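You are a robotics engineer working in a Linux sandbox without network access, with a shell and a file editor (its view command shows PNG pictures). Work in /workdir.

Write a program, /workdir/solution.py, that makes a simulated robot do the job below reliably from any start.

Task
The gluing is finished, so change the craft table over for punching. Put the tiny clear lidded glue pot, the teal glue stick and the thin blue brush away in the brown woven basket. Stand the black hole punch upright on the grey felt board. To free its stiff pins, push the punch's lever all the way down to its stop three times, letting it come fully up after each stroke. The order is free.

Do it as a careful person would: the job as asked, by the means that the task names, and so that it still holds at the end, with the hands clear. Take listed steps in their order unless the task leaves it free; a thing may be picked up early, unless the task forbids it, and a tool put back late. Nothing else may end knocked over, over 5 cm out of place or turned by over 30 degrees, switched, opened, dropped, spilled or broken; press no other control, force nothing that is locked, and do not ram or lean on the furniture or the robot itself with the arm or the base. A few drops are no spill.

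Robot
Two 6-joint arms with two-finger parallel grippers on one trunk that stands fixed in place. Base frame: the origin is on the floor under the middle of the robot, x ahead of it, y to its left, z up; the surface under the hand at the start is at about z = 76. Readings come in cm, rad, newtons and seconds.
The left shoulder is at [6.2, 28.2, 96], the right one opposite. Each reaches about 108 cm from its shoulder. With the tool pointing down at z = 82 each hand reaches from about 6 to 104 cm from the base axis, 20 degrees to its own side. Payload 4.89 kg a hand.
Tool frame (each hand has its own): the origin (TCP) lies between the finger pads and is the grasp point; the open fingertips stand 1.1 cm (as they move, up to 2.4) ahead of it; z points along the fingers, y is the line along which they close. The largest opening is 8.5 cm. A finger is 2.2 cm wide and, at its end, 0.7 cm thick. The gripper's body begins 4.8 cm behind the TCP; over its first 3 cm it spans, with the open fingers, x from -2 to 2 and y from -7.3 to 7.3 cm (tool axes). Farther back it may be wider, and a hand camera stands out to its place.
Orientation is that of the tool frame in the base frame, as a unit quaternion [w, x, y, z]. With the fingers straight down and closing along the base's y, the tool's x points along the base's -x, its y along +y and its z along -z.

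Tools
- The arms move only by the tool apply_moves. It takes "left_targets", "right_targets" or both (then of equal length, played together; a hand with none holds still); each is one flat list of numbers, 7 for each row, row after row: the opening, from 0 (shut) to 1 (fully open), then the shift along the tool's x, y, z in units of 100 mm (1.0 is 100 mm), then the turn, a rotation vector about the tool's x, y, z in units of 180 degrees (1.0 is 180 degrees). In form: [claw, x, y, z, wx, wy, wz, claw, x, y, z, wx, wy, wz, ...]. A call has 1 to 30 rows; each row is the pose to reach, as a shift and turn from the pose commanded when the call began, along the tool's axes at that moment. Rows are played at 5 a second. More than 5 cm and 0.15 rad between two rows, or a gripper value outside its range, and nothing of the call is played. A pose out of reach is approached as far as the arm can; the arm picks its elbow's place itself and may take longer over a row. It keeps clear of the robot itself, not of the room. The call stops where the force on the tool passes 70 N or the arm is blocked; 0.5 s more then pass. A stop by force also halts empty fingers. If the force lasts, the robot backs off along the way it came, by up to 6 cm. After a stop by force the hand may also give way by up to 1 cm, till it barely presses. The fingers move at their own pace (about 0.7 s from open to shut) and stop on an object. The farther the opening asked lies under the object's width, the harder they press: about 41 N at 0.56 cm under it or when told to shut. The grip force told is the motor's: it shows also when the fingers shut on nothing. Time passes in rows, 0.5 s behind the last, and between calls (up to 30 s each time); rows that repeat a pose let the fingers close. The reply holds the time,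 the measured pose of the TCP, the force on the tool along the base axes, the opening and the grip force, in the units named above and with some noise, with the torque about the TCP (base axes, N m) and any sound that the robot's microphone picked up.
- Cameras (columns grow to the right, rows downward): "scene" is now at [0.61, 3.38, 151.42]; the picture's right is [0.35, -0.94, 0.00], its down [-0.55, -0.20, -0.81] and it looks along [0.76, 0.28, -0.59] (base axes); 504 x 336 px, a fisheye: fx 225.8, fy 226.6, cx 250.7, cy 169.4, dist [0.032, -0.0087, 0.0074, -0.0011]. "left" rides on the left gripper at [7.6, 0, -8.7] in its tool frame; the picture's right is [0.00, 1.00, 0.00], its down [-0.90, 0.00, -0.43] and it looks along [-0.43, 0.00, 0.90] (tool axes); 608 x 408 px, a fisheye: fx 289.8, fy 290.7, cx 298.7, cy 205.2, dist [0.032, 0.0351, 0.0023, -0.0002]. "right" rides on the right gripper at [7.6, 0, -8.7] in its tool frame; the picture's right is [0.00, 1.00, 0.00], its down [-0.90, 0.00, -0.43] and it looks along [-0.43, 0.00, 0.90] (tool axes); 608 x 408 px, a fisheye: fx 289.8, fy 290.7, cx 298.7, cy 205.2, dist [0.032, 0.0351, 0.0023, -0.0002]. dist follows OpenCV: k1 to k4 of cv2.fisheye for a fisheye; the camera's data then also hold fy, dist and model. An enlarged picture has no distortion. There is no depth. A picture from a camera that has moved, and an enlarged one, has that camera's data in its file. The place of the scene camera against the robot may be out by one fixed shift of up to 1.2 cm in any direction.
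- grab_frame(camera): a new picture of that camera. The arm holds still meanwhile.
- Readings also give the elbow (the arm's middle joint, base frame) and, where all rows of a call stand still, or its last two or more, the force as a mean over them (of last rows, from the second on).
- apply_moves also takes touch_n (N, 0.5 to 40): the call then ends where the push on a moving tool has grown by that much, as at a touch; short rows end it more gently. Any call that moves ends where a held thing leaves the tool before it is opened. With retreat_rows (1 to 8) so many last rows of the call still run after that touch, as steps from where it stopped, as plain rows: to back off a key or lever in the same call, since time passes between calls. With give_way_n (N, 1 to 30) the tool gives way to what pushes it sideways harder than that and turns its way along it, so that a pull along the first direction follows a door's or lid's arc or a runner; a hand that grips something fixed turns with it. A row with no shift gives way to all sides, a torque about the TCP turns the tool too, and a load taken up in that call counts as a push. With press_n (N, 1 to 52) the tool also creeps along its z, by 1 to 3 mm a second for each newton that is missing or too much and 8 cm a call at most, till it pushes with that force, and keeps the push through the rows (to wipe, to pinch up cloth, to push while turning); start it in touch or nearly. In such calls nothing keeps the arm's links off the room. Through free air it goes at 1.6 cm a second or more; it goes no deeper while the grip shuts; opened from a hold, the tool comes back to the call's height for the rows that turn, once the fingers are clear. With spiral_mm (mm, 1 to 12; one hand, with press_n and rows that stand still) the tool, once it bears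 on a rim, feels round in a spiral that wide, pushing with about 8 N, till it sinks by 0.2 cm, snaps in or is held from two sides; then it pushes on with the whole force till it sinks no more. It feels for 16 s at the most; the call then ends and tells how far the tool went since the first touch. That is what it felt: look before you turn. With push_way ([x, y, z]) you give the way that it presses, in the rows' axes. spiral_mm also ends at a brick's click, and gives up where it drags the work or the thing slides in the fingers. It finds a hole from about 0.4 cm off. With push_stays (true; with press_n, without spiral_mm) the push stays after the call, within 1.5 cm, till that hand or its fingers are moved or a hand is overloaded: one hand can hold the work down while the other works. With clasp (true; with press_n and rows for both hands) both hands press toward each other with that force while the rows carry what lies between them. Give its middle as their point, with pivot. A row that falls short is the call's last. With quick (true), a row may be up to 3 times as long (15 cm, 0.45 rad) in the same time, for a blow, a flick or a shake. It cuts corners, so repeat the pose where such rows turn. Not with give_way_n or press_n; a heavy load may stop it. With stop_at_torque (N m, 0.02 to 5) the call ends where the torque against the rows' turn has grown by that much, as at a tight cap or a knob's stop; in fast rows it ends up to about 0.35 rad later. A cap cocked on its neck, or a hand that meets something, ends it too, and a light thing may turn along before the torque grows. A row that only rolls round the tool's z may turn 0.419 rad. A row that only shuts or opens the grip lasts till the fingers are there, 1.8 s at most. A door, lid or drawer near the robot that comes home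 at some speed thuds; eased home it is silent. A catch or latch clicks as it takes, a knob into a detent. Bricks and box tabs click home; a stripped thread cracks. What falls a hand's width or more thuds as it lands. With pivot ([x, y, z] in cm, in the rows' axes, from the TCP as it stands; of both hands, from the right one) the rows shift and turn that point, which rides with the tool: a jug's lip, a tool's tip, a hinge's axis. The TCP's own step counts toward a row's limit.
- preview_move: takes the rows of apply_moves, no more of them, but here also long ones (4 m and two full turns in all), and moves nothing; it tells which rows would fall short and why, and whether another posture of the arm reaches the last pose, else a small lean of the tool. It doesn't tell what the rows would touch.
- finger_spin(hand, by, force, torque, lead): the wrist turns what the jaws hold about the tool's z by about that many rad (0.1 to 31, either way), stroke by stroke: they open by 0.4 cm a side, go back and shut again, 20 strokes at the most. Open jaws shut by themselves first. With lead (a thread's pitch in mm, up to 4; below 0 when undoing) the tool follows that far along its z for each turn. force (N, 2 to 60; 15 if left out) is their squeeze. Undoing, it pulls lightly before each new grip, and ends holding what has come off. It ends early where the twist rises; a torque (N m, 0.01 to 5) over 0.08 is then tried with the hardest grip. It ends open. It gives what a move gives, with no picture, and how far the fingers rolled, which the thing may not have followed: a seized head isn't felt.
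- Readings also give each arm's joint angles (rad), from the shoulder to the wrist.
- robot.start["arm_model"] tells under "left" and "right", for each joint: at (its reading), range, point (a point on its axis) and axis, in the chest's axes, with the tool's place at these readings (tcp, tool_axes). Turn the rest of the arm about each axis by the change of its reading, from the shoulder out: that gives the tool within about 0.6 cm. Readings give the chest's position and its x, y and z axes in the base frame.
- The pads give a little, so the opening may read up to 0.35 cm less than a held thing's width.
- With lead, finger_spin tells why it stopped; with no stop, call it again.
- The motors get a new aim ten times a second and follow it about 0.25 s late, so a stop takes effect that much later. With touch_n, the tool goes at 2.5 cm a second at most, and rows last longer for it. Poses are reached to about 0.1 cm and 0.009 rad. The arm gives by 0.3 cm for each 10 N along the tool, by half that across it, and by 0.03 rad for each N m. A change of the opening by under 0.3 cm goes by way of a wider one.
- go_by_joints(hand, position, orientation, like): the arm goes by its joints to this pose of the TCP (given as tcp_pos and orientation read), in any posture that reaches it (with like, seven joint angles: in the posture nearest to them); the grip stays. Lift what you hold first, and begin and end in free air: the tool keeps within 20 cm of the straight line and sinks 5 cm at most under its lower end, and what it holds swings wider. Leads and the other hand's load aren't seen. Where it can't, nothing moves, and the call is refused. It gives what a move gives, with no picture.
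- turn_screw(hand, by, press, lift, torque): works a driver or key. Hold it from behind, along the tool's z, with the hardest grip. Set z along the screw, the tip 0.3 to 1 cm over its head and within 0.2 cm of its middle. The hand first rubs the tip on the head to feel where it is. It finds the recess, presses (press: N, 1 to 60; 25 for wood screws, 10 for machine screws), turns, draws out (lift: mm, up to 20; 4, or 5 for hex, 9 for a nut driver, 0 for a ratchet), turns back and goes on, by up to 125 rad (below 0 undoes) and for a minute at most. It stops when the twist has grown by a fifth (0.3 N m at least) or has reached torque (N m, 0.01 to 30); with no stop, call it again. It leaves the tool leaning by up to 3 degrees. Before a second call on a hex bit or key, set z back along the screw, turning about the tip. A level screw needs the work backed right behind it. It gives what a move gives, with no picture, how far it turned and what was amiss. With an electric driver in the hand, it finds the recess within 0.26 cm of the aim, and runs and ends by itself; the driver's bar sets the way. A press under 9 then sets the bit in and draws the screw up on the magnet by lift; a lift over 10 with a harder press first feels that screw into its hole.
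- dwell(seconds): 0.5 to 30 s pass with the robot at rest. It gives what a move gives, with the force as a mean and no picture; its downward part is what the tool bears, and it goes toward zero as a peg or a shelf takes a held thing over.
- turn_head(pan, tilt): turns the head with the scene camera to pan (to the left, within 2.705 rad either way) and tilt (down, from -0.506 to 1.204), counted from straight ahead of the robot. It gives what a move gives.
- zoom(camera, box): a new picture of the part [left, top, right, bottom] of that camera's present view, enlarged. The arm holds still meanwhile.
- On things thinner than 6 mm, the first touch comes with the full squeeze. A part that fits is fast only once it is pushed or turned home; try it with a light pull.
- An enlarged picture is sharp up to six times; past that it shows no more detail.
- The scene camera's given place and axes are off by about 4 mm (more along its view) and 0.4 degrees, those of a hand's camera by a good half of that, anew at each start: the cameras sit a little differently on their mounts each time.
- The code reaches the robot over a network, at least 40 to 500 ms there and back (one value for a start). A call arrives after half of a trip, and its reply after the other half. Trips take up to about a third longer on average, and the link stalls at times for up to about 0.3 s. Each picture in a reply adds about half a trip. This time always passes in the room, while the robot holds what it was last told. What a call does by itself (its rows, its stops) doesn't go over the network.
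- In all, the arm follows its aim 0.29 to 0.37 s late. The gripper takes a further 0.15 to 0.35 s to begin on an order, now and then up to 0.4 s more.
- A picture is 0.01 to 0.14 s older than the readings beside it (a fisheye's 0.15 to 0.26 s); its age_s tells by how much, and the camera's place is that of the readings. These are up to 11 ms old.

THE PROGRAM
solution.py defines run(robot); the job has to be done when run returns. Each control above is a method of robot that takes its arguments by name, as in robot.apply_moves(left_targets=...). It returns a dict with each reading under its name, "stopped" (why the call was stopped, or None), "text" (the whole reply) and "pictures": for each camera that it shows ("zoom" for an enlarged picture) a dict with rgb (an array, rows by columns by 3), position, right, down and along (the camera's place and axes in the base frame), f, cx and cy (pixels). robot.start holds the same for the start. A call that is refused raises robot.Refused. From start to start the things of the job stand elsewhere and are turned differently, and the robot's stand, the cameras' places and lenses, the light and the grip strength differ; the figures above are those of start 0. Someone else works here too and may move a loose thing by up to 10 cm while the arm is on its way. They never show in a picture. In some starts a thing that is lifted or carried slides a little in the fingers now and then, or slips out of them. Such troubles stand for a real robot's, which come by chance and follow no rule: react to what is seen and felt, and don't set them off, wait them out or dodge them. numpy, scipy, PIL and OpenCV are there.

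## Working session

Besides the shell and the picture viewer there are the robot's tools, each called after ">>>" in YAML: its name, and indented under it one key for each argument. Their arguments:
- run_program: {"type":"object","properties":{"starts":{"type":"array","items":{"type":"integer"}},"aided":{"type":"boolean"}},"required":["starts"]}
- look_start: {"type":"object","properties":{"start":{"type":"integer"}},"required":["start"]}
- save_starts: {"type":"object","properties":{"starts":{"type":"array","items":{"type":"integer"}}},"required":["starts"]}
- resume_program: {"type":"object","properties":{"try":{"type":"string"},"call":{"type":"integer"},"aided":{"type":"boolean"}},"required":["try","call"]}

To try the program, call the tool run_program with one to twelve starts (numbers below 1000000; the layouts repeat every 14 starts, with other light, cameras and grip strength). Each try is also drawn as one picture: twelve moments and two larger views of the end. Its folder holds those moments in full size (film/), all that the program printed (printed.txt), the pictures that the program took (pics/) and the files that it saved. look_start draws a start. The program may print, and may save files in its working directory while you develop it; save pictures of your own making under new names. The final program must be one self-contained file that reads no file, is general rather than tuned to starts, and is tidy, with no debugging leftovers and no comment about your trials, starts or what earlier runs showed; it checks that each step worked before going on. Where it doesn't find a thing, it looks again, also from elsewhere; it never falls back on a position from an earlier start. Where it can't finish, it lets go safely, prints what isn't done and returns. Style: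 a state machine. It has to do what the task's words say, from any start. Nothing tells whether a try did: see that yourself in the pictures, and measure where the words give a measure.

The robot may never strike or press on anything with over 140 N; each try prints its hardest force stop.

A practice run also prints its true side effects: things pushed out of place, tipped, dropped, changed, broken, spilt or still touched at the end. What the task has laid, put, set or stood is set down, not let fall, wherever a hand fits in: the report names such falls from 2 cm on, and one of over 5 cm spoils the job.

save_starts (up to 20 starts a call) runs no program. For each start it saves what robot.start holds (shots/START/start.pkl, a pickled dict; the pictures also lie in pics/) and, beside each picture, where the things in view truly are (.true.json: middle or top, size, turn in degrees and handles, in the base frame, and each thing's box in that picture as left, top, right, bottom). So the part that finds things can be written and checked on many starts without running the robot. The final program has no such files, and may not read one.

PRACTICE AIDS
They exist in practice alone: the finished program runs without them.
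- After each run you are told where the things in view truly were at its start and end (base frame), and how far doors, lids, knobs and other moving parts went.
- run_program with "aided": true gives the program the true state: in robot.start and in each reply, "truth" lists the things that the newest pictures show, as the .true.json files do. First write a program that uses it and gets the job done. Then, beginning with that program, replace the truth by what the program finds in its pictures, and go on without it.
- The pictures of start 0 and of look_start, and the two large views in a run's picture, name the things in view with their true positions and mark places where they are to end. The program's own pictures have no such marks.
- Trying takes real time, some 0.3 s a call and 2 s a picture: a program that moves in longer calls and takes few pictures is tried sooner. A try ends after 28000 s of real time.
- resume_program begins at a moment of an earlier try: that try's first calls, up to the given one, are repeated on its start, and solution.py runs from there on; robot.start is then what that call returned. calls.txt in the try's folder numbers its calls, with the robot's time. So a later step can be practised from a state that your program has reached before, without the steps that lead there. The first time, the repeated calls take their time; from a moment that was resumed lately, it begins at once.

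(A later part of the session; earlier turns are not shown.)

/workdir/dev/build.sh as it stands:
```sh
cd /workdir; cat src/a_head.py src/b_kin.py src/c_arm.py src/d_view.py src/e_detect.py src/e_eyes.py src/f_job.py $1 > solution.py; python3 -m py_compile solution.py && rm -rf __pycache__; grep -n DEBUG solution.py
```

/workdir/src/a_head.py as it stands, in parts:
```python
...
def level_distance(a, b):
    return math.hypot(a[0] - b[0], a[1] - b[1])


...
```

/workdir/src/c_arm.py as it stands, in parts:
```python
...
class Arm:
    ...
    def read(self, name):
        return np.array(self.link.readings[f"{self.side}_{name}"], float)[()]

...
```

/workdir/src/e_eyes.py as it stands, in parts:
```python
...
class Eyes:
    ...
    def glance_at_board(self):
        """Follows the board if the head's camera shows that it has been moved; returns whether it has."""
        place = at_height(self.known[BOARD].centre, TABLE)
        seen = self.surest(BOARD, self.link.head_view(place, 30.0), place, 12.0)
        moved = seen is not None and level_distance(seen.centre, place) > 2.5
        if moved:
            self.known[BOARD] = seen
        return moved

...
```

>>> run_program:
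  starts: [308,309,310,311,312,313,314,315,316,317,320,321]

```text
start 308: the program ran to its end; ended at 380 s after 236 calls; force stops 0; side effects: none; picture: runs/024_start308/film.png
truly, at the start (base frame, cm): glue stick middle [63.4, 17.2, 80.8], turned 177.0 degrees; woven basket middle [49.6, 31.1, 83.3], turned -3.0 degrees; glue pot middle [84.1, 29.2, 77.2], turned -178.0 degrees; glue brush middle [78.4, 9.5, 76.6], turned 32.0 degrees; hole punch middle [59.5, -32.6, 77.9], turned -99.0 degrees; felt ironing board top [49.0, -4.0, 77.2], turned -90.0 degrees; hole punch lever middle [58.5, -32.5, 81.8], turned to -0.0 degrees (shut 0.0, open 16.0); basket handle middle [49.8, 38.3, 88.6], turned to 97.0 degrees (shut -97.0, open 97.0); felt ironing board middle [49.0, -4.0, 76.6], turned -90.0 degrees; paper towel middle [72.4, -9.7, 76.7], its own corners [[78.7, -2.6, 77.3], [65.4, -3.5, 76.2], [66.3, -16.8, 76.2], [78.9, -15.8, 79.2]], 98% lying open
truly, at the end (base frame, cm): glue stick middle [47.9, 31.0, 81.5], turned -174.0 degrees; woven basket middle [49.6, 31.1, 83.3], turned -3.0 degrees; glue pot middle [52.0, 31.1, 77.7], turned -178.0 degrees; glue brush middle [51.3, 32.1, 83.0], turned 74.0 degrees; hole punch middle [49.8, -3.7, 79.1], turned -68.0 degrees; felt ironing board top [49.2, -3.9, 77.2], turned -90.0 degrees; hole punch lever middle [48.8, -4.1, 83.0], turned to -0.0 degrees (shut 0.0, open 16.0); basket handle middle [49.8, 38.3, 88.6], turned to 97.0 degrees (shut -97.0, open 97.0); glue pot lid middle [52.0, 31.1, 78.8], turned to -0.0 degrees (shut 0.0, open 150.0)
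truly, parts that move: hole punch lever turns from 0 (shut) to 16 (open) degrees: -0 at the start, -0 to 16 on the way, -0 at the end; basket handle turns from -97 (shut) to 97 (open) degrees: 97 at the start, 97 to 97 on the way, 97 at the end; glue pot lid turns from 0 (shut) to 150 (open) degrees: -0 at the start, -0 to -0 on the way, -0 at the end
All done.

start 309: the program ran to its end; ended at 332 s after 229 calls; force stops 0; side effects: none; picture: runs/024_start309/film.png
truly, at the start (base frame, cm): glue stick middle [64.4, 2.1, 80.8], turned -117.0 degrees; woven basket middle [44.4, 28.7, 83.3], turned 97.0 degrees; glue pot middle [84.1, 29.2, 77.2], turned -178.0 degrees; glue brush middle [78.4, 9.5, 76.6], turned 32.0 degrees; hole punch middle [38.8, -45.9, 77.9], turned 107.0 degrees; felt ironing board top [49.0, -4.0, 77.2], turned -90.0 degrees; hole punch lever middle [39.8, -45.6, 81.8], turned to -0.0 degrees (shut 0.0, open 16.0); basket handle middle [37.3, 27.6, 88.6], turned to 97.0 degrees (shut -97.0, open 97.0); felt ironing board middle [49.0, -4.0, 76.6], turned -90.0 degrees; paper plate middle [81.1, -39.4, 76.7], turned 180.0 degrees
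truly, at the end (base frame, cm): glue stick middle [42.7, 28.5, 81.5], turned -117.0 degrees; woven basket middle [44.4, 28.7, 83.3], turned 97.0 degrees; glue pot middle [47.0, 28.4, 77.7], turned -179.0 degrees; glue brush middle [45.4, 30.2, 83.0], turned 82.0 degrees; hole punch middle [49.1, -4.0, 79.1], turned 76.0 degrees; felt ironing board top [48.9, -3.9, 77.2], turned -90.0 degrees; hole punch lever middle [50.1, -4.3, 83.0], turned to -0.0 degrees (shut 0.0, open 16.0); basket handle middle [37.3, 27.6, 88.6], turned to 97.0 degrees (shut -97.0, open 97.0); glue pot lid middle [46.9, 28.4, 78.8], turned to -0.0 degrees (shut 0.0, open 150.0)
truly, parts that move: hole punch lever turns from 0 (shut) to 16 (open) degrees: -0 at the start, -0 to 16 on the way, -0 at the end; basket handle turns from -97 (shut) to 97 (open) degrees: 97 at the start, 97 to 97 on the way, 97 at the end; glue pot lid turns from 0 (shut) to 150 (open) degrees: -0 at the start, -0 to -0 on the way, -0 at the end
All done.

start 310: the program ran to its end; ended at 316 s after 223 calls; force stops 0; side effects: none; picture: runs/024_start310/film.png
truly, at the start (base frame, cm): glue stick middle [74.2, 10.0, 80.8], turned 42.0 degrees; woven basket middle [62.6, 30.9, 83.3], turned 47.0 degrees; glue pot middle [94.1, 24.2, 77.2], turned -178.0 degrees; glue brush middle [88.3, 4.6, 76.6], turned 32.0 degrees; hole punch middle [56.0, -51.6, 77.9], turned 80.0 degrees; felt ironing board top [59.0, -9.0, 77.2], turned -90.0 degrees; hole punch lever middle [57.0, -51.8, 81.8], turned to -0.0 degrees (shut 0.0, open 16.0); basket handle middle [57.2, 35.7, 88.6], turned to 97.0 degrees (shut -97.0, open 97.0); felt ironing board middle [59.0, -9.0, 76.6], turned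 -90.0 degrees
truly, at the end (base frame, cm): glue stick middle [61.0, 30.7, 81.5], turned 42.0 degrees; woven basket middle [62.7, 30.9, 83.3], turned 46.0 degrees; glue pot middle [65.2, 30.6, 77.7], turned -179.0 degrees; glue brush middle [62.6, 32.0, 82.8], turned 91.0 degrees; hole punch middle [59.5, -9.2, 79.1], turned 80.0 degrees; felt ironing board top [58.9, -8.9, 77.2], turned -90.0 degrees; hole punch lever middle [60.5, -9.4, 83.0], turned to -0.0 degrees (shut 0.0, open 16.0); basket handle middle [57.3, 35.7, 88.6], turned to 97.0 degrees (shut -97.0, open 97.0); glue pot lid middle [65.2, 30.6, 78.8], turned to -0.0 degrees (shut 0.0, open 150.0)
truly, parts that move: hole punch lever turns from 0 (shut) to 16 (open) degrees: -0 at the start, -0 to 16 on the way, -0 at the end; basket handle turns from -97 (shut) to 97 (open) degrees: 97 at the start, 97 to 97 on the way, 97 at the end; glue pot lid turns from 0 (shut) to 150 (open) degrees: -0 at the start, -0 to -0 on the way, -0 at the end
All done.

start 311: the program ran to its end; ended at 402 s after 265 calls; force stops 0; side effects: none; picture: runs/024_start311/film.png
truly, at the start (base frame, cm): glue stick middle [64.0, -0.8, 80.8], turned -175.0 degrees; woven basket middle [55.2, 27.5, 83.3], turned -4.0 degrees; glue pot middle [84.1, 24.2, 77.2], turned -178.0 degrees; glue brush middle [78.3, 4.5, 76.6], turned 32.0 degrees; hole punch middle [49.4, -59.9, 77.9], turned 157.0 degrees; felt ironing board top [49.0, -9.0, 77.2], turned -90.0 degrees; hole punch lever middle [49.8, -59.0, 81.8], turned to -0.0 degrees (shut 0.0, open 16.0); basket handle middle [55.5, 34.7, 88.6], turned to 97.0 degrees (shut -97.0, open 97.0); felt ironing board middle [49.0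, -9.0, 76.6], turned -90.0 degrees
truly, at the end (base frame, cm): glue stick middle [53.5, 27.3, 81.5], turned -175.0 degrees; woven basket middle [55.2, 27.5, 83.3], turned -4.0 degrees; glue pot middle [57.8, 27.3, 77.7], turned -156.0 degrees; glue brush middle [56.7, 28.9, 83.0], turned 75.0 degrees; hole punch middle [49.4, -9.1, 79.1], turned 85.0 degrees; felt ironing board top [48.9, -9.0, 77.2], turned -90.0 degrees; hole punch lever middle [50.4, -9.2, 83.0], turned to -0.0 degrees (shut 0.0, open 16.0); basket handle middle [55.5, 34.7, 88.6], turned to 97.0 degrees (shut -97.0, open 97.0); glue pot lid middle [57.7, 27.2, 78.8], turned to -0.0 degrees (shut 0.0, open 150.0)
truly, parts that move: hole punch lever turns from 0 (shut) to 16 (open) degrees: -0 at the start, -0 to 16 on the way, -0 at the end; basket handle turns from -97 (shut) to 97 (open) degrees: 97 at the start, 97 to 97 on the way, 97 at the end; glue pot lid turns from 0 (shut) to 150 (open) degrees: -0 at the start, -0 to -0 on the way, -0 at the end
hole punch: the right hand touched something on its way
All done.

start 312: the program ran to its end; ended at 332 s after 237 calls; force stops 0; side effects: none; picture: runs/024_start312/film.png
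truly, at the start (base frame, cm): glue stick middle [68.1, 0.0, 80.8], turned 143.0 degrees; woven basket middle [63.2, 32.8, 83.3], turned 1.0 degrees; glue pot middle [89.1, 29.2, 77.2], turned -178.0 degrees; glue brush middle [83.4, 9.5, 76.6], turned 32.0 degrees; hole punch middle [49.7, -51.4, 77.9], turned 69.0 degrees; felt ironing board top [54.0, -4.0, 77.2], turned -90.0 degrees; hole punch lever middle [50.6, -51.8, 81.8], turned to -0.0 degrees (shut 0.0, open 16.0); basket handle middle [62.8, 40.0, 88.6], turned to 97.0 degrees (shut -97.0, open 97.0); felt ironing board middle [54.0, -4.0, 76.6], turned -90.0 degrees
truly, at the end (base frame, cm): glue stick middle [52.4, 32.3, 81.5], turned 144.0 degrees; woven basket middle [54.2, 32.7, 83.3], turned -9.0 degrees; glue pot middle [56.8, 32.3, 77.7], turned -179.0 degrees; glue brush middle [55.3, 34.1, 83.0], turned 89.0 degrees; hole punch middle [54.2, -4.3, 79.1], turned 69.0 degrees; felt ironing board top [53.9, -3.9, 77.2], turned -90.0 degrees; hole punch lever middle [55.2, -4.6, 83.0], turned to -0.0 degrees (shut 0.0, open 16.0); basket handle middle [55.2, 39.8, 88.6], turned to 97.0 degrees (shut -97.0, open 97.0); glue pot lid middle [56.8, 32.3, 78.8], turned to -0.0 degrees (shut 0.0, open 150.0)
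truly, parts that move: hole punch lever turns from 0 (shut) to 16 (open) degrees: -0 at the start, -0 to 16 on the way, -0 at the end; basket handle turns from -97 (shut) to 97 (open) degrees: 97 at the start, 97 to 97 on the way, 97 at the end; glue pot lid turns from 0 (shut) to 150 (open) degrees: -0 at the start, -0 to -0 on the way, -0 at the end
All done.

start 313: the program ran to its end; ended at 354 s after 233 calls; force stops 0; side effects: none; picture: runs/024_start313/film.png
truly, at the start (base frame, cm): glue stick middle [67.3, 13.6, 80.8], turned -70.0 degrees; woven basket middle [52.8, 40.6, 83.3], turned 140.0 degrees; glue pot middle [89.1, 34.2, 77.2], turned -178.0 degrees; glue brush middle [83.4, 14.5, 76.6], turned 32.0 degrees; hole punch middle [47.1, -46.0, 77.9], turned -145.0 degrees; felt ironing board top [54.0, 1.0, 77.2], turned -90.0 degrees; hole punch lever middle [46.5, -45.2, 81.8], turned to -0.0 degrees (shut 0.0, open 16.0); basket handle middle [48.3, 34.9, 88.6], turned to 97.0 degrees (shut -97.0, open 97.0); felt ironing board middle [54.0, 1.0, 76.6], turned -90.0 degrees
truly, at the end (base frame, cm): glue stick middle [51.2, 40.5, 81.5], turned -71.0 degrees; woven basket middle [52.8, 40.6, 83.3], turned 140.0 degrees; glue pot middle [55.5, 40.3, 77.7], turned -178.0 degrees; glue brush middle [53.9, 42.5, 82.7], turned 91.0 degrees; hole punch middle [54.7, 1.1, 79.1], turned -101.0 degrees; felt ironing board top [54.2, 1.0, 77.2], turned -90.0 degrees; hole punch lever middle [53.7, 1.3, 83.0], turned to -0.0 degrees (shut 0.0, open 16.0); basket handle middle [48.3, 34.9, 88.6], turned to 97.0 degrees (shut -97.0, open 97.0); glue pot lid middle [55.5, 40.3, 78.8], turned to -0.0 degrees (shut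 0.0, open 150.0)
truly, parts that move: hole punch lever turns from 0 (shut) to 16 (open) degrees: -0 at the start, -0 to 16 on the way, -0 at the end; basket handle turns from -97 (shut) to 97 (open) degrees: 97 at the start, 97 to 97 on the way, 97 at the end; glue pot lid turns from 0 (shut) to 150 (open) degrees: -0 at the start, -0 to -0 on the way, -0 at the end
All done.

start 314: the program ran to its end; ended at 353 s after 218 calls; force stops 0; side effects: none; picture: runs/024_start314/film.png
truly, at the start (base frame, cm): glue stick middle [47.2, 15.5, 80.8], turned -114.0 degrees; woven basket middle [57.0, 30.0, 83.3], turned 180.0 degrees; glue pot middle [89.1, 29.2, 77.2], turned -178.0 degrees; glue brush middle [83.4, 9.5, 76.6], turned 32.0 degrees; hole punch middle [59.2, -41.5, 77.9], turned 131.0 degrees; felt ironing board top [54.0, -4.0, 77.2], turned -90.0 degrees; hole punch lever middle [60.0, -40.8, 81.8], turned to -0.0 degrees (shut 0.0, open 16.0); basket handle middle [57.2, 22.8, 88.6], turned to 97.0 degrees (shut -97.0, open 97.0); felt ironing board middle [54.0, -4.0, 76.6], turned -90.0 degrees
truly, at the end (base frame, cm): glue stick middle [55.3, 30.0, 81.5], turned -160.0 degrees; woven basket middle [57.1, 29.9, 83.3], turned 179.0 degrees; glue pot middle [59.7, 30.0, 77.7], turned -179.0 degrees; glue brush middle [58.5, 31.1, 83.1], turned 77.0 degrees; hole punch middle [54.7, -4.0, 79.1], turned 56.0 degrees; felt ironing board top [53.9, -3.9, 77.2], turned -90.0 degrees; hole punch lever middle [55.5, -4.6, 83.0], turned to -0.0 degrees (shut 0.0, open 16.0); basket handle middle [57.1, 22.7, 88.6], turned to 97.0 degrees (shut -97.0, open 97.0)
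truly, parts that move: hole punch lever turns from 0 (shut) to 16 (open) degrees: -0 at the start, -0 to 16 on the way, -0 at the end; basket handle turns from -97 (shut) to 97 (open) degrees: 97 at the start, 97 to 97 on the way, 97 at the end; glue pot lid turns from 0 (shut) to 150 (open) degrees: -0 at the start, -0 to -0 on the way, -0 at the end
All done.

start 315: the program ran to its end; ended at 427 s after 280 calls; force stops 0; side effects: none; picture: runs/024_start315/film.png
truly, at the start (base frame, cm): glue stick middle [73.8, 26.1, 80.8], turned -177.0 degrees; woven basket middle [56.0, 33.0, 83.3], turned -18.0 degrees; glue pot middle [89.1, 29.2, 77.2], turned -178.0 degrees; glue brush middle [83.4, 9.5, 76.6], turned 32.0 degrees; hole punch middle [46.1, -28.2, 77.9], turned -158.0 degrees; felt ironing board top [54.0, -4.0, 77.2], turned -90.0 degrees; hole punch lever middle [45.7, -27.3, 81.8], turned to -0.0 degrees (shut 0.0, open 16.0); basket handle middle [58.1, 39.9, 88.6], turned to 97.0 degrees (shut -97.0, open 97.0); felt ironing board middle [54.0, -4.0, 76.6], turned -90.0 degrees
truly, at the end (base frame, cm): glue stick middle [54.3, 32.9, 81.5], turned -177.0 degrees; woven basket middle [56.0, 33.0, 83.3], turned -19.0 degrees; glue pot middle [58.5, 33.0, 77.7], turned -179.0 degrees; glue brush middle [56.5, 34.4, 83.0], turned 98.0 degrees; hole punch middle [55.0, -4.2, 79.1], turned -92.0 degrees; felt ironing board top [54.2, -4.0, 77.2], turned -90.0 degrees; hole punch lever middle [54.0, -4.2, 83.0], turned to -0.0 degrees (shut 0.0, open 16.0); basket handle middle [58.2, 39.9, 88.6], turned to 97.0 degrees (shut -97.0, open 97.0); glue pot lid middle [58.4, 33.0, 78.8], turned to -0.0 degrees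 (shut 0.0, open 150.0)
truly, parts that move: hole punch lever turns from 0 (shut) to 16 (open) degrees: -0 at the start, -0 to 16 on the way, -0 at the end; basket handle turns from -97 (shut) to 97 (open) degrees: 97 at the start, 97 to 97 on the way, 97 at the end; glue pot lid turns from 0 (shut) to 150 (open) degrees: -0 at the start, -0 to -0 on the way, -0 at the end
hole punch: the fingers closed to 0.0 cm
All done.

start 316: the program ran to its end; ended at 365 s after 231 calls; force stops 0; side effects: none; picture: runs/024_start316/film.png
truly, at the start (base frame, cm): glue stick middle [70.9, 2.6, 80.8], turned -54.0 degrees; woven basket middle [54.3, 21.0, 83.3], turned 85.0 degrees; glue pot middle [89.1, 24.2, 77.2], turned -178.0 degrees; glue brush middle [83.3, 4.5, 76.6], turned 32.0 degrees; hole punch middle [55.9, -51.7, 77.9], turned -108.0 degrees; felt ironing board top [54.0, -9.0, 77.2], turned -90.0 degrees; hole punch lever middle [54.9, -51.4, 81.8], turned to -0.0 degrees (shut 0.0, open 16.0); basket handle middle [47.1, 21.5, 88.6], turned to 97.0 degrees (shut -97.0, open 97.0)
truly, at the end (base frame, cm): glue stick middle [52.6, 20.8, 81.5], turned -54.0 degrees; woven basket middle [54.3, 21.0, 83.3], turned 84.0 degrees; glue pot middle [56.9, 20.9, 77.7], turned -166.0 degrees; glue brush middle [55.9, 22.4, 83.1], turned 77.0 degrees; hole punch middle [55.3, -9.3, 79.1], turned -79.0 degrees; felt ironing board top [54.2, -9.0, 77.2], turned -90.0 degrees; hole punch lever middle [54.3, -9.5, 83.0], turned to -0.0 degrees (shut 0.0, open 16.0); basket handle middle [47.1, 21.5, 88.6], turned to 97.0 degrees (shut -97.0, open 97.0); glue pot lid middle [56.8, 20.9, 78.8], turned to -0.0 degrees (shut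 0.0, open 150.0)
truly, parts that move: hole punch lever turns from 0 (shut) to 16 (open) degrees: -0 at the start, -0 to 16 on the way, -0 at the end; basket handle turns from -97 (shut) to 97 (open) degrees: 97 at the start, 97 to 97 on the way, 97 at the end; glue pot lid turns from 0 (shut) to 150 (open) degrees: -0 at the start, -0 to -0 on the way, -0 at the end
All done.

start 317: the program ran to its end; ended at 423 s after 232 calls; force stops 0; side effects: none; picture: runs/024_start317/film.png
truly, at the start (base frame, cm): glue stick middle [45.5, 10.0, 80.8], turned -72.0 degrees; woven basket middle [42.9, 27.7, 83.3], turned -93.0 degrees; glue pot middle [84.1, 24.2, 77.2], turned -178.0 degrees; glue brush middle [78.3, 4.5, 76.6], turned 32.0 degrees; hole punch middle [43.9, -54.9, 77.9], turned 170.0 degrees; felt ironing board top [49.0, -9.0, 77.2], turned -90.0 degrees; hole punch lever middle [44.1, -53.9, 81.8], turned to -0.0 degrees (shut 0.0, open 16.0); basket handle middle [50.1, 27.6, 88.6], turned to 97.0 degrees (shut -97.0, open 97.0)
truly, at the end (base frame, cm): glue stick middle [41.3, 27.7, 81.5], turned -11.0 degrees; woven basket middle [42.9, 27.7, 83.3], turned -93.0 degrees; glue pot middle [45.2, 27.7, 77.7], turned -178.0 degrees; glue brush middle [44.8, 29.2, 83.1], turned 74.0 degrees; hole punch middle [49.0, -9.7, 79.1], turned 110.0 degrees; felt ironing board top [48.9, -9.1, 77.2], turned -90.0 degrees; hole punch lever middle [49.9, -9.3, 83.0], turned to -0.0 degrees (shut 0.0, open 16.0); basket handle middle [50.1, 27.6, 88.6], turned to 97.0 degrees (shut -97.0, open 97.0); glue pot lid middle [45.2, 27.7, 78.8], turned to -0.0 degrees (shut 0.0, open 150.0)
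truly, parts that move: hole punch lever turns from 0 (shut) to 16 (open) degrees: -0 at the start, -0 to 16 on the way, -0 at the end; basket handle turns from -97 (shut) to 97 (open) degrees: 97 at the start, 97 to 97 on the way, 97 at the end; glue pot lid turns from 0 (shut) to 150 (open) degrees: -0 at the start, -0 to -0 on the way, -0 at the end
All done.

start 320: the program ran to its end; ended at 317 s after 223 calls; force stops 0; side effects: none; picture: runs/024_start320/film.png
truly, at the start (base frame, cm): glue stick middle [61.5, 5.0, 80.8], turned 18.0 degrees; woven basket middle [53.4, 27.2, 83.3], turned -8.0 degrees; glue pot middle [84.1, 24.2, 77.2], turned -178.0 degrees; glue brush middle [78.3, 4.5, 76.6], turned 32.0 degrees; hole punch middle [45.7, -50.1, 77.9], turned 130.0 degrees; felt ironing board top [49.0, -9.0, 77.2], turned -90.0 degrees; hole punch lever middle [46.5, -49.5, 81.8], turned to -0.0 degrees (shut 0.0, open 16.0); basket handle middle [54.2, 34.4, 88.6], turned to 97.0 degrees (shut -97.0, open 97.0); felt ironing board middle [49.0, -9.0, 76.6], turned -90.0 degrees; paper towel middle [72.4, -14.7, 76.7], its own corners [[78.7, -7.6, 77.3], [65.4, -8.5, 76.2], [66.3, -21.8, 76.2], [78.9, -20.8, 79.2]], 98% lying open
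truly, at the end (base frame, cm): glue stick middle [51.7, 27.2, 81.5], turned 19.0 degrees; woven basket middle [53.4, 27.2, 83.3], turned -8.0 degrees; glue pot middle [55.8, 27.2, 77.7], turned -178.0 degrees; glue brush middle [55.0, 28.5, 83.2], turned 78.0 degrees; hole punch middle [48.6, -9.4, 79.1], turned 85.0 degrees; felt ironing board top [48.9, -9.0, 77.2], turned -90.0 degrees; hole punch lever middle [49.6, -9.5, 83.0], turned to -0.0 degrees (shut 0.0, open 16.0); basket handle middle [54.2, 34.4, 88.6], turned to 97.0 degrees (shut -97.0, open 97.0)
truly, parts that move: hole punch lever turns from 0 (shut) to 16 (open) degrees: -0 at the start, -0 to 16 on the way, -0 at the end; basket handle turns from -97 (shut) to 97 (open) degrees: 97 at the start, 97 to 97 on the way, 97 at the end; glue pot lid turns from 0 (shut) to 150 (open) degrees: -0 at the start, -0 to -0 on the way, -0 at the end
All done.

start 321: the program ran to its end; ended at 359 s after 225 calls; force stops 0; side effects: none; picture: runs/024_start321/film.png
truly, at the start (base frame, cm): glue stick middle [47.4, 21.8, 80.8], turned -48.0 degrees; woven basket middle [60.8, 39.8, 83.3], turned 87.0 degrees; glue pot middle [89.1, 34.2, 77.2], turned -178.0 degrees; glue brush middle [83.3, 14.6, 76.6], turned 32.0 degrees; hole punch middle [56.9, -36.1, 77.9], turned 132.0 degrees; felt ironing board top [54.0, 1.0, 77.2], turned -90.0 degrees; hole punch lever middle [57.7, -35.4, 81.8], turned to -0.0 degrees (shut 0.0, open 16.0); basket handle middle [53.6, 40.0, 88.6], turned to 97.0 degrees (shut -97.0, open 97.0)
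truly, at the end (base frame, cm): glue stick middle [59.3, 39.8, 81.5], turned -49.0 degrees; woven basket middle [60.8, 39.8, 83.3], turned 86.0 degrees; glue pot middle [63.2, 39.7, 77.7], turned -179.0 degrees; glue brush middle [61.2, 41.2, 83.1], turned 98.0 degrees; hole punch middle [53.9, 0.9, 79.1], turned 58.0 degrees; felt ironing board top [53.9, 1.1, 77.2], turned -90.0 degrees; hole punch lever middle [54.8, 0.3, 83.0], turned to -0.0 degrees (shut 0.0, open 16.0); basket handle middle [53.6, 40.1, 88.6], turned to 97.0 degrees (shut -97.0, open 97.0)
truly, parts that move: hole punch lever turns from 0 (shut) to 16 (open) degrees: -0 at the start, -0 to 16 on the way, -0 at the end; basket handle turns from -97 (shut) to 97 (open) degrees: 97 at the start, 97 to 97 on the way, 97 at the end; glue pot lid turns from 0 (shut) to 150 (open) degrees: -0 at the start, -0 to -0 on the way, -0 at the end
All done.
```

```bash
cd /workdir; for s in 311 315; do echo == $s; grep -A34 -m1 "find_punch" runs/024_start$s/trace.txt | cut -c1-150; done
```

```text
== 311
184.0 127 15 find_punch hole punch [ 40. -48. 110.   0.   0.   0.] 8.5
       15 felt board [([49.5, -9.25, 77.2], 90.0, 2.6)]
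       16 felt board [([49.5, -9.25, 77.2], 90.0, 2.54)]
       16 hole punch [([71.75, -14.5, 76.0], 'U', 0.2)]
       17 hole punch [([49.25, -59.0, 76.0], 'U', 0.89)]
       18 hole punch [([49.5, -60.0, 76.0], 'U', 0.92)]
       20 fit [([49.24, -59.97, 76.0], 67.0, 0.45)]
207.2 145 21 approach_lever hole punch [ 42.23 -52.47  98.04  -0.8   -0.36   0.  ] 8.5
       21 fit [([49.29, -60.09, 76.0], 67.4, 0.46)]
220.9 152 22 pinch_lever hole punch [ 56.11 -51.96  84.44  -0.79   0.09   1.35] 3.63
227.2 155 22 carry_punch hole punch [ 51.16 -56.65  82.88  -0.79   0.09   1.35] 0.93
232.4 159 22 recover hole punch [ 51.54 -51.49  85.68  -0.9    0.09   1.35] 1.61
235.6 161 22 let_go hole punch [ 51.54 -51.49  83.29  -0.9    0.09   1.35] 0.96
246.7 168 22 find_punch hole punch [ 5.699e+01 -4.738e+01  9.825e+01 -9.000e-01  9.000e-02  1.350e+00] 3.64
       22 felt board [([49.5, -9.25, 77.2], 90.0, 2.6)]
       23 hole punch [([48.29, -56.49, 76.0], 'U', 0.9)]
       24 hole punch [([48.29, -56.49, 76.0], 'U', 0.92)]
       26 fit [([48.26, -56.69, 76.0], 58.5, 0.47)]
270.8 186 27 approach_lever hole punch [ 41.02 -48.96  98.04  -0.8   -0.36   0.  ] 8.48
       27 fit [([48.41, -56.57, 76.0], 59.8, 0.3)]
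290.1 195 28 pinch_lever hole punch [ 5.515e+01 -4.856e+01  8.455e+01  2.400e+00 -5.000e-02 -1.330e+00] 3.57
296.3 198 28 carry_punch hole punch [ 5.049e+01 -5.350e+01  8.289e+01  2.400e+00 -5.000e-02 -1.330e+00] 0.92
       28 felt board [([49.5, -9.25, 77.2], 90.0, 2.13)]
319.2 206 29 set_punch_down hole punch [ 5.337e+01 -9.590e+00  8.569e+01  1.350e+00 -5.000e-02 -1.330e+00] 0.99
323.1 208 29 let_go hole punch [ 5.337e+01 -9.590e+00  8.411e+01  1.350e+00 -5.000e-02 -1.330e+00] 0.99
333.8 215 29 check_punch hole punch [ 5.999e+01 -1.116e+01  9.816e+01  1.350e+00 -5.000e-02 -1.330e+00] 3.6
       29 felt board [([49.5, -9.25, 77.2], 90.0, 2.63)]
       30 hole punch [([49.25, -9.5, 76.0], 'U', 0.97)]
       32 fit [([49.4, -9.3, 77.2], -5.5, 0.38)]
355.4 230 33 find_lever lever strokes [41.98 -1.97 99.24 -0.8  -0.36  0.  ] 8.5
       33 fit [([49.81, -9.4, 77.2], -5.6, 0.4)]
368.4 239 34 stroke_lever lever strokes [52.59 -9.61 86.97 -0.1   0.    0.  ] 0.02
372.4 242 34 release_lever lever strokes [52.59 -9.61 83.47 -0.1   0.    0.  ] 0.02
377.8 246 34 stroke_lever lever strokes [52.59 -9.61 86.95 -0.1   0.    0.  ] 0.02
381.8 249 34 release_lever lever strokes [52.59 -9.61 83.47 -0.1   0.    0.  ] 0.02
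== 315
180.2 128 15 find_punch hole punch [ 40. -48. 110.   0.   0.   0.] 8.52
       15 felt board [([54.0, -4.25, 77.2], 90.0, 2.94)]
       16 felt board [([54.0, -4.25, 77.2], 90.0, 2.91)]
       16 hole punch [([45.25, -28.25, 76.0], 'U', 0.94)]
       17 hole punch [([45.5, -27.75, 76.0], 'U', 0.86)]
       19 fit [([45.79, -28.13, 76.0], 113.2, 0.33)]
200.1 143 20 approach_lever hole punch [ 38.2  -20.17  97.99  -0.8   -0.36   0.  ] 8.52
       20 fit [([45.95, -28.02, 76.0], 113.7, 0.54)]
215.8 152 21 pinch_lever hole punch [ 4.476e+01 -1.762e+01  8.444e+01  2.000e-02  9.000e-02  1.350e+00] 3.62
222.0 155 21 recover hole punch [ 4.472e+01 -2.445e+01  8.288e+01  2.000e-02  9.000e-02  1.350e+00] 0.0
222.0 155 21 let_go hole punch [ 4.472e+01 -2.445e+01  8.288e+01  2.000e-02  9.000e-02  1.350e+00] 0.0
233.0 162 21 find_punch hole punch [ 4.476e+01 -1.762e+01  9.825e+01  2.000e-02  9.000e-02  1.350e+00] 3.61
       21 felt board [([54.0, -4.25, 77.2], 90.0, 2.89)]
       22 hole punch [([48.54, -33.88, 76.0], 'U', 0.88)]
       23 hole punch [([48.79, -34.38, 76.0], 'U', 0.89)]
       25 fit [([49.32, -34.71, 76.0], 115.4, 0.38)]
253.5 178 26 approach_lever hole punch [ 41.48 -26.8   97.99  -0.8   -0.36   0.  ] 8.54
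253.5 178 26 slide_punch hole punch [ 41.48 -26.8   97.99  -0.8   -0.36   0.  ] 8.54
273.4 184 26 let_go hole punch [ 51.48 -40.69  78.24  -0.29  -0.2    0.  ] 6.56
283.2 188 26 find_punch hole punch [ 50.04 -40.26  95.97  -0.29  -0.2    0.  ] 6.51
       26 felt board [([54.0, -4.25, 77.2], 90.0, 2.9)]
       27 hole punch [([56.7, -41.92, 76.0], 'U', 0.84)]
       29 fit [([57.46, -42.02, 76.0], 163.6, 0.39)]
301.7 201 30 approach_lever hole punch [ 49.39 -34.34  97.99  -0.8   -0.36   0.  ] 8.55
       30 fit [([57.4, -41.89, 76.0], 163.7, 0.44)]
317.9 211 31 pinch_lever hole punch [ 47.2  -38.99  84.59   1.28   0.     1.33] 3.56
324.0 214 31 carry_punch hole punch [ 53.72 -40.91  82.9    1.28   0.     1.33] 0.97
       31 felt board [([64.0, -34.25, 77.2], 120.0, 1.56)]
343.1 220 32 set_punch_down hole punch [50.1  -4.15 85.7   1.55  0.    1.33] 0.97
346.7 222 32 let_go hole punch [50.1  -4.15 84.11  1.55  0.    1.33] 0.97
357.1 229 32 check_punch hole punch [43.31 -3.98 98.13  1.55  0.    1.33] 3.59
       32 felt board [([54.25, -4.25, 77.2], 90.0, 2.81)]
       33 hole punch [([51.25, -3.75, 76.0], 'U', 0.76)]
       35 fit [([54.25, -4.23, 77.2], 178.4, 0.27)]
379.5 245 36 find_lever lever strokes [43.95  3.83 99.19 -0.8  -0.36  0.  ] 8.48
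```

```bash
cd /workdir && python3 - <<'E'
p='src/e_eyes.py'; s=open(p).read()
a="        moved = seen is not None and level_distance(seen.centre, place) > 2.5\n"
assert a in s
s=s.replace(a,"        moved = seen is not None and 2.5 < level_distance(seen.centre, place) < 13.0\n")
open(p,'w').write(s)
E
sh dev/build.sh dev/harness.py
```

```text
(no output)
```

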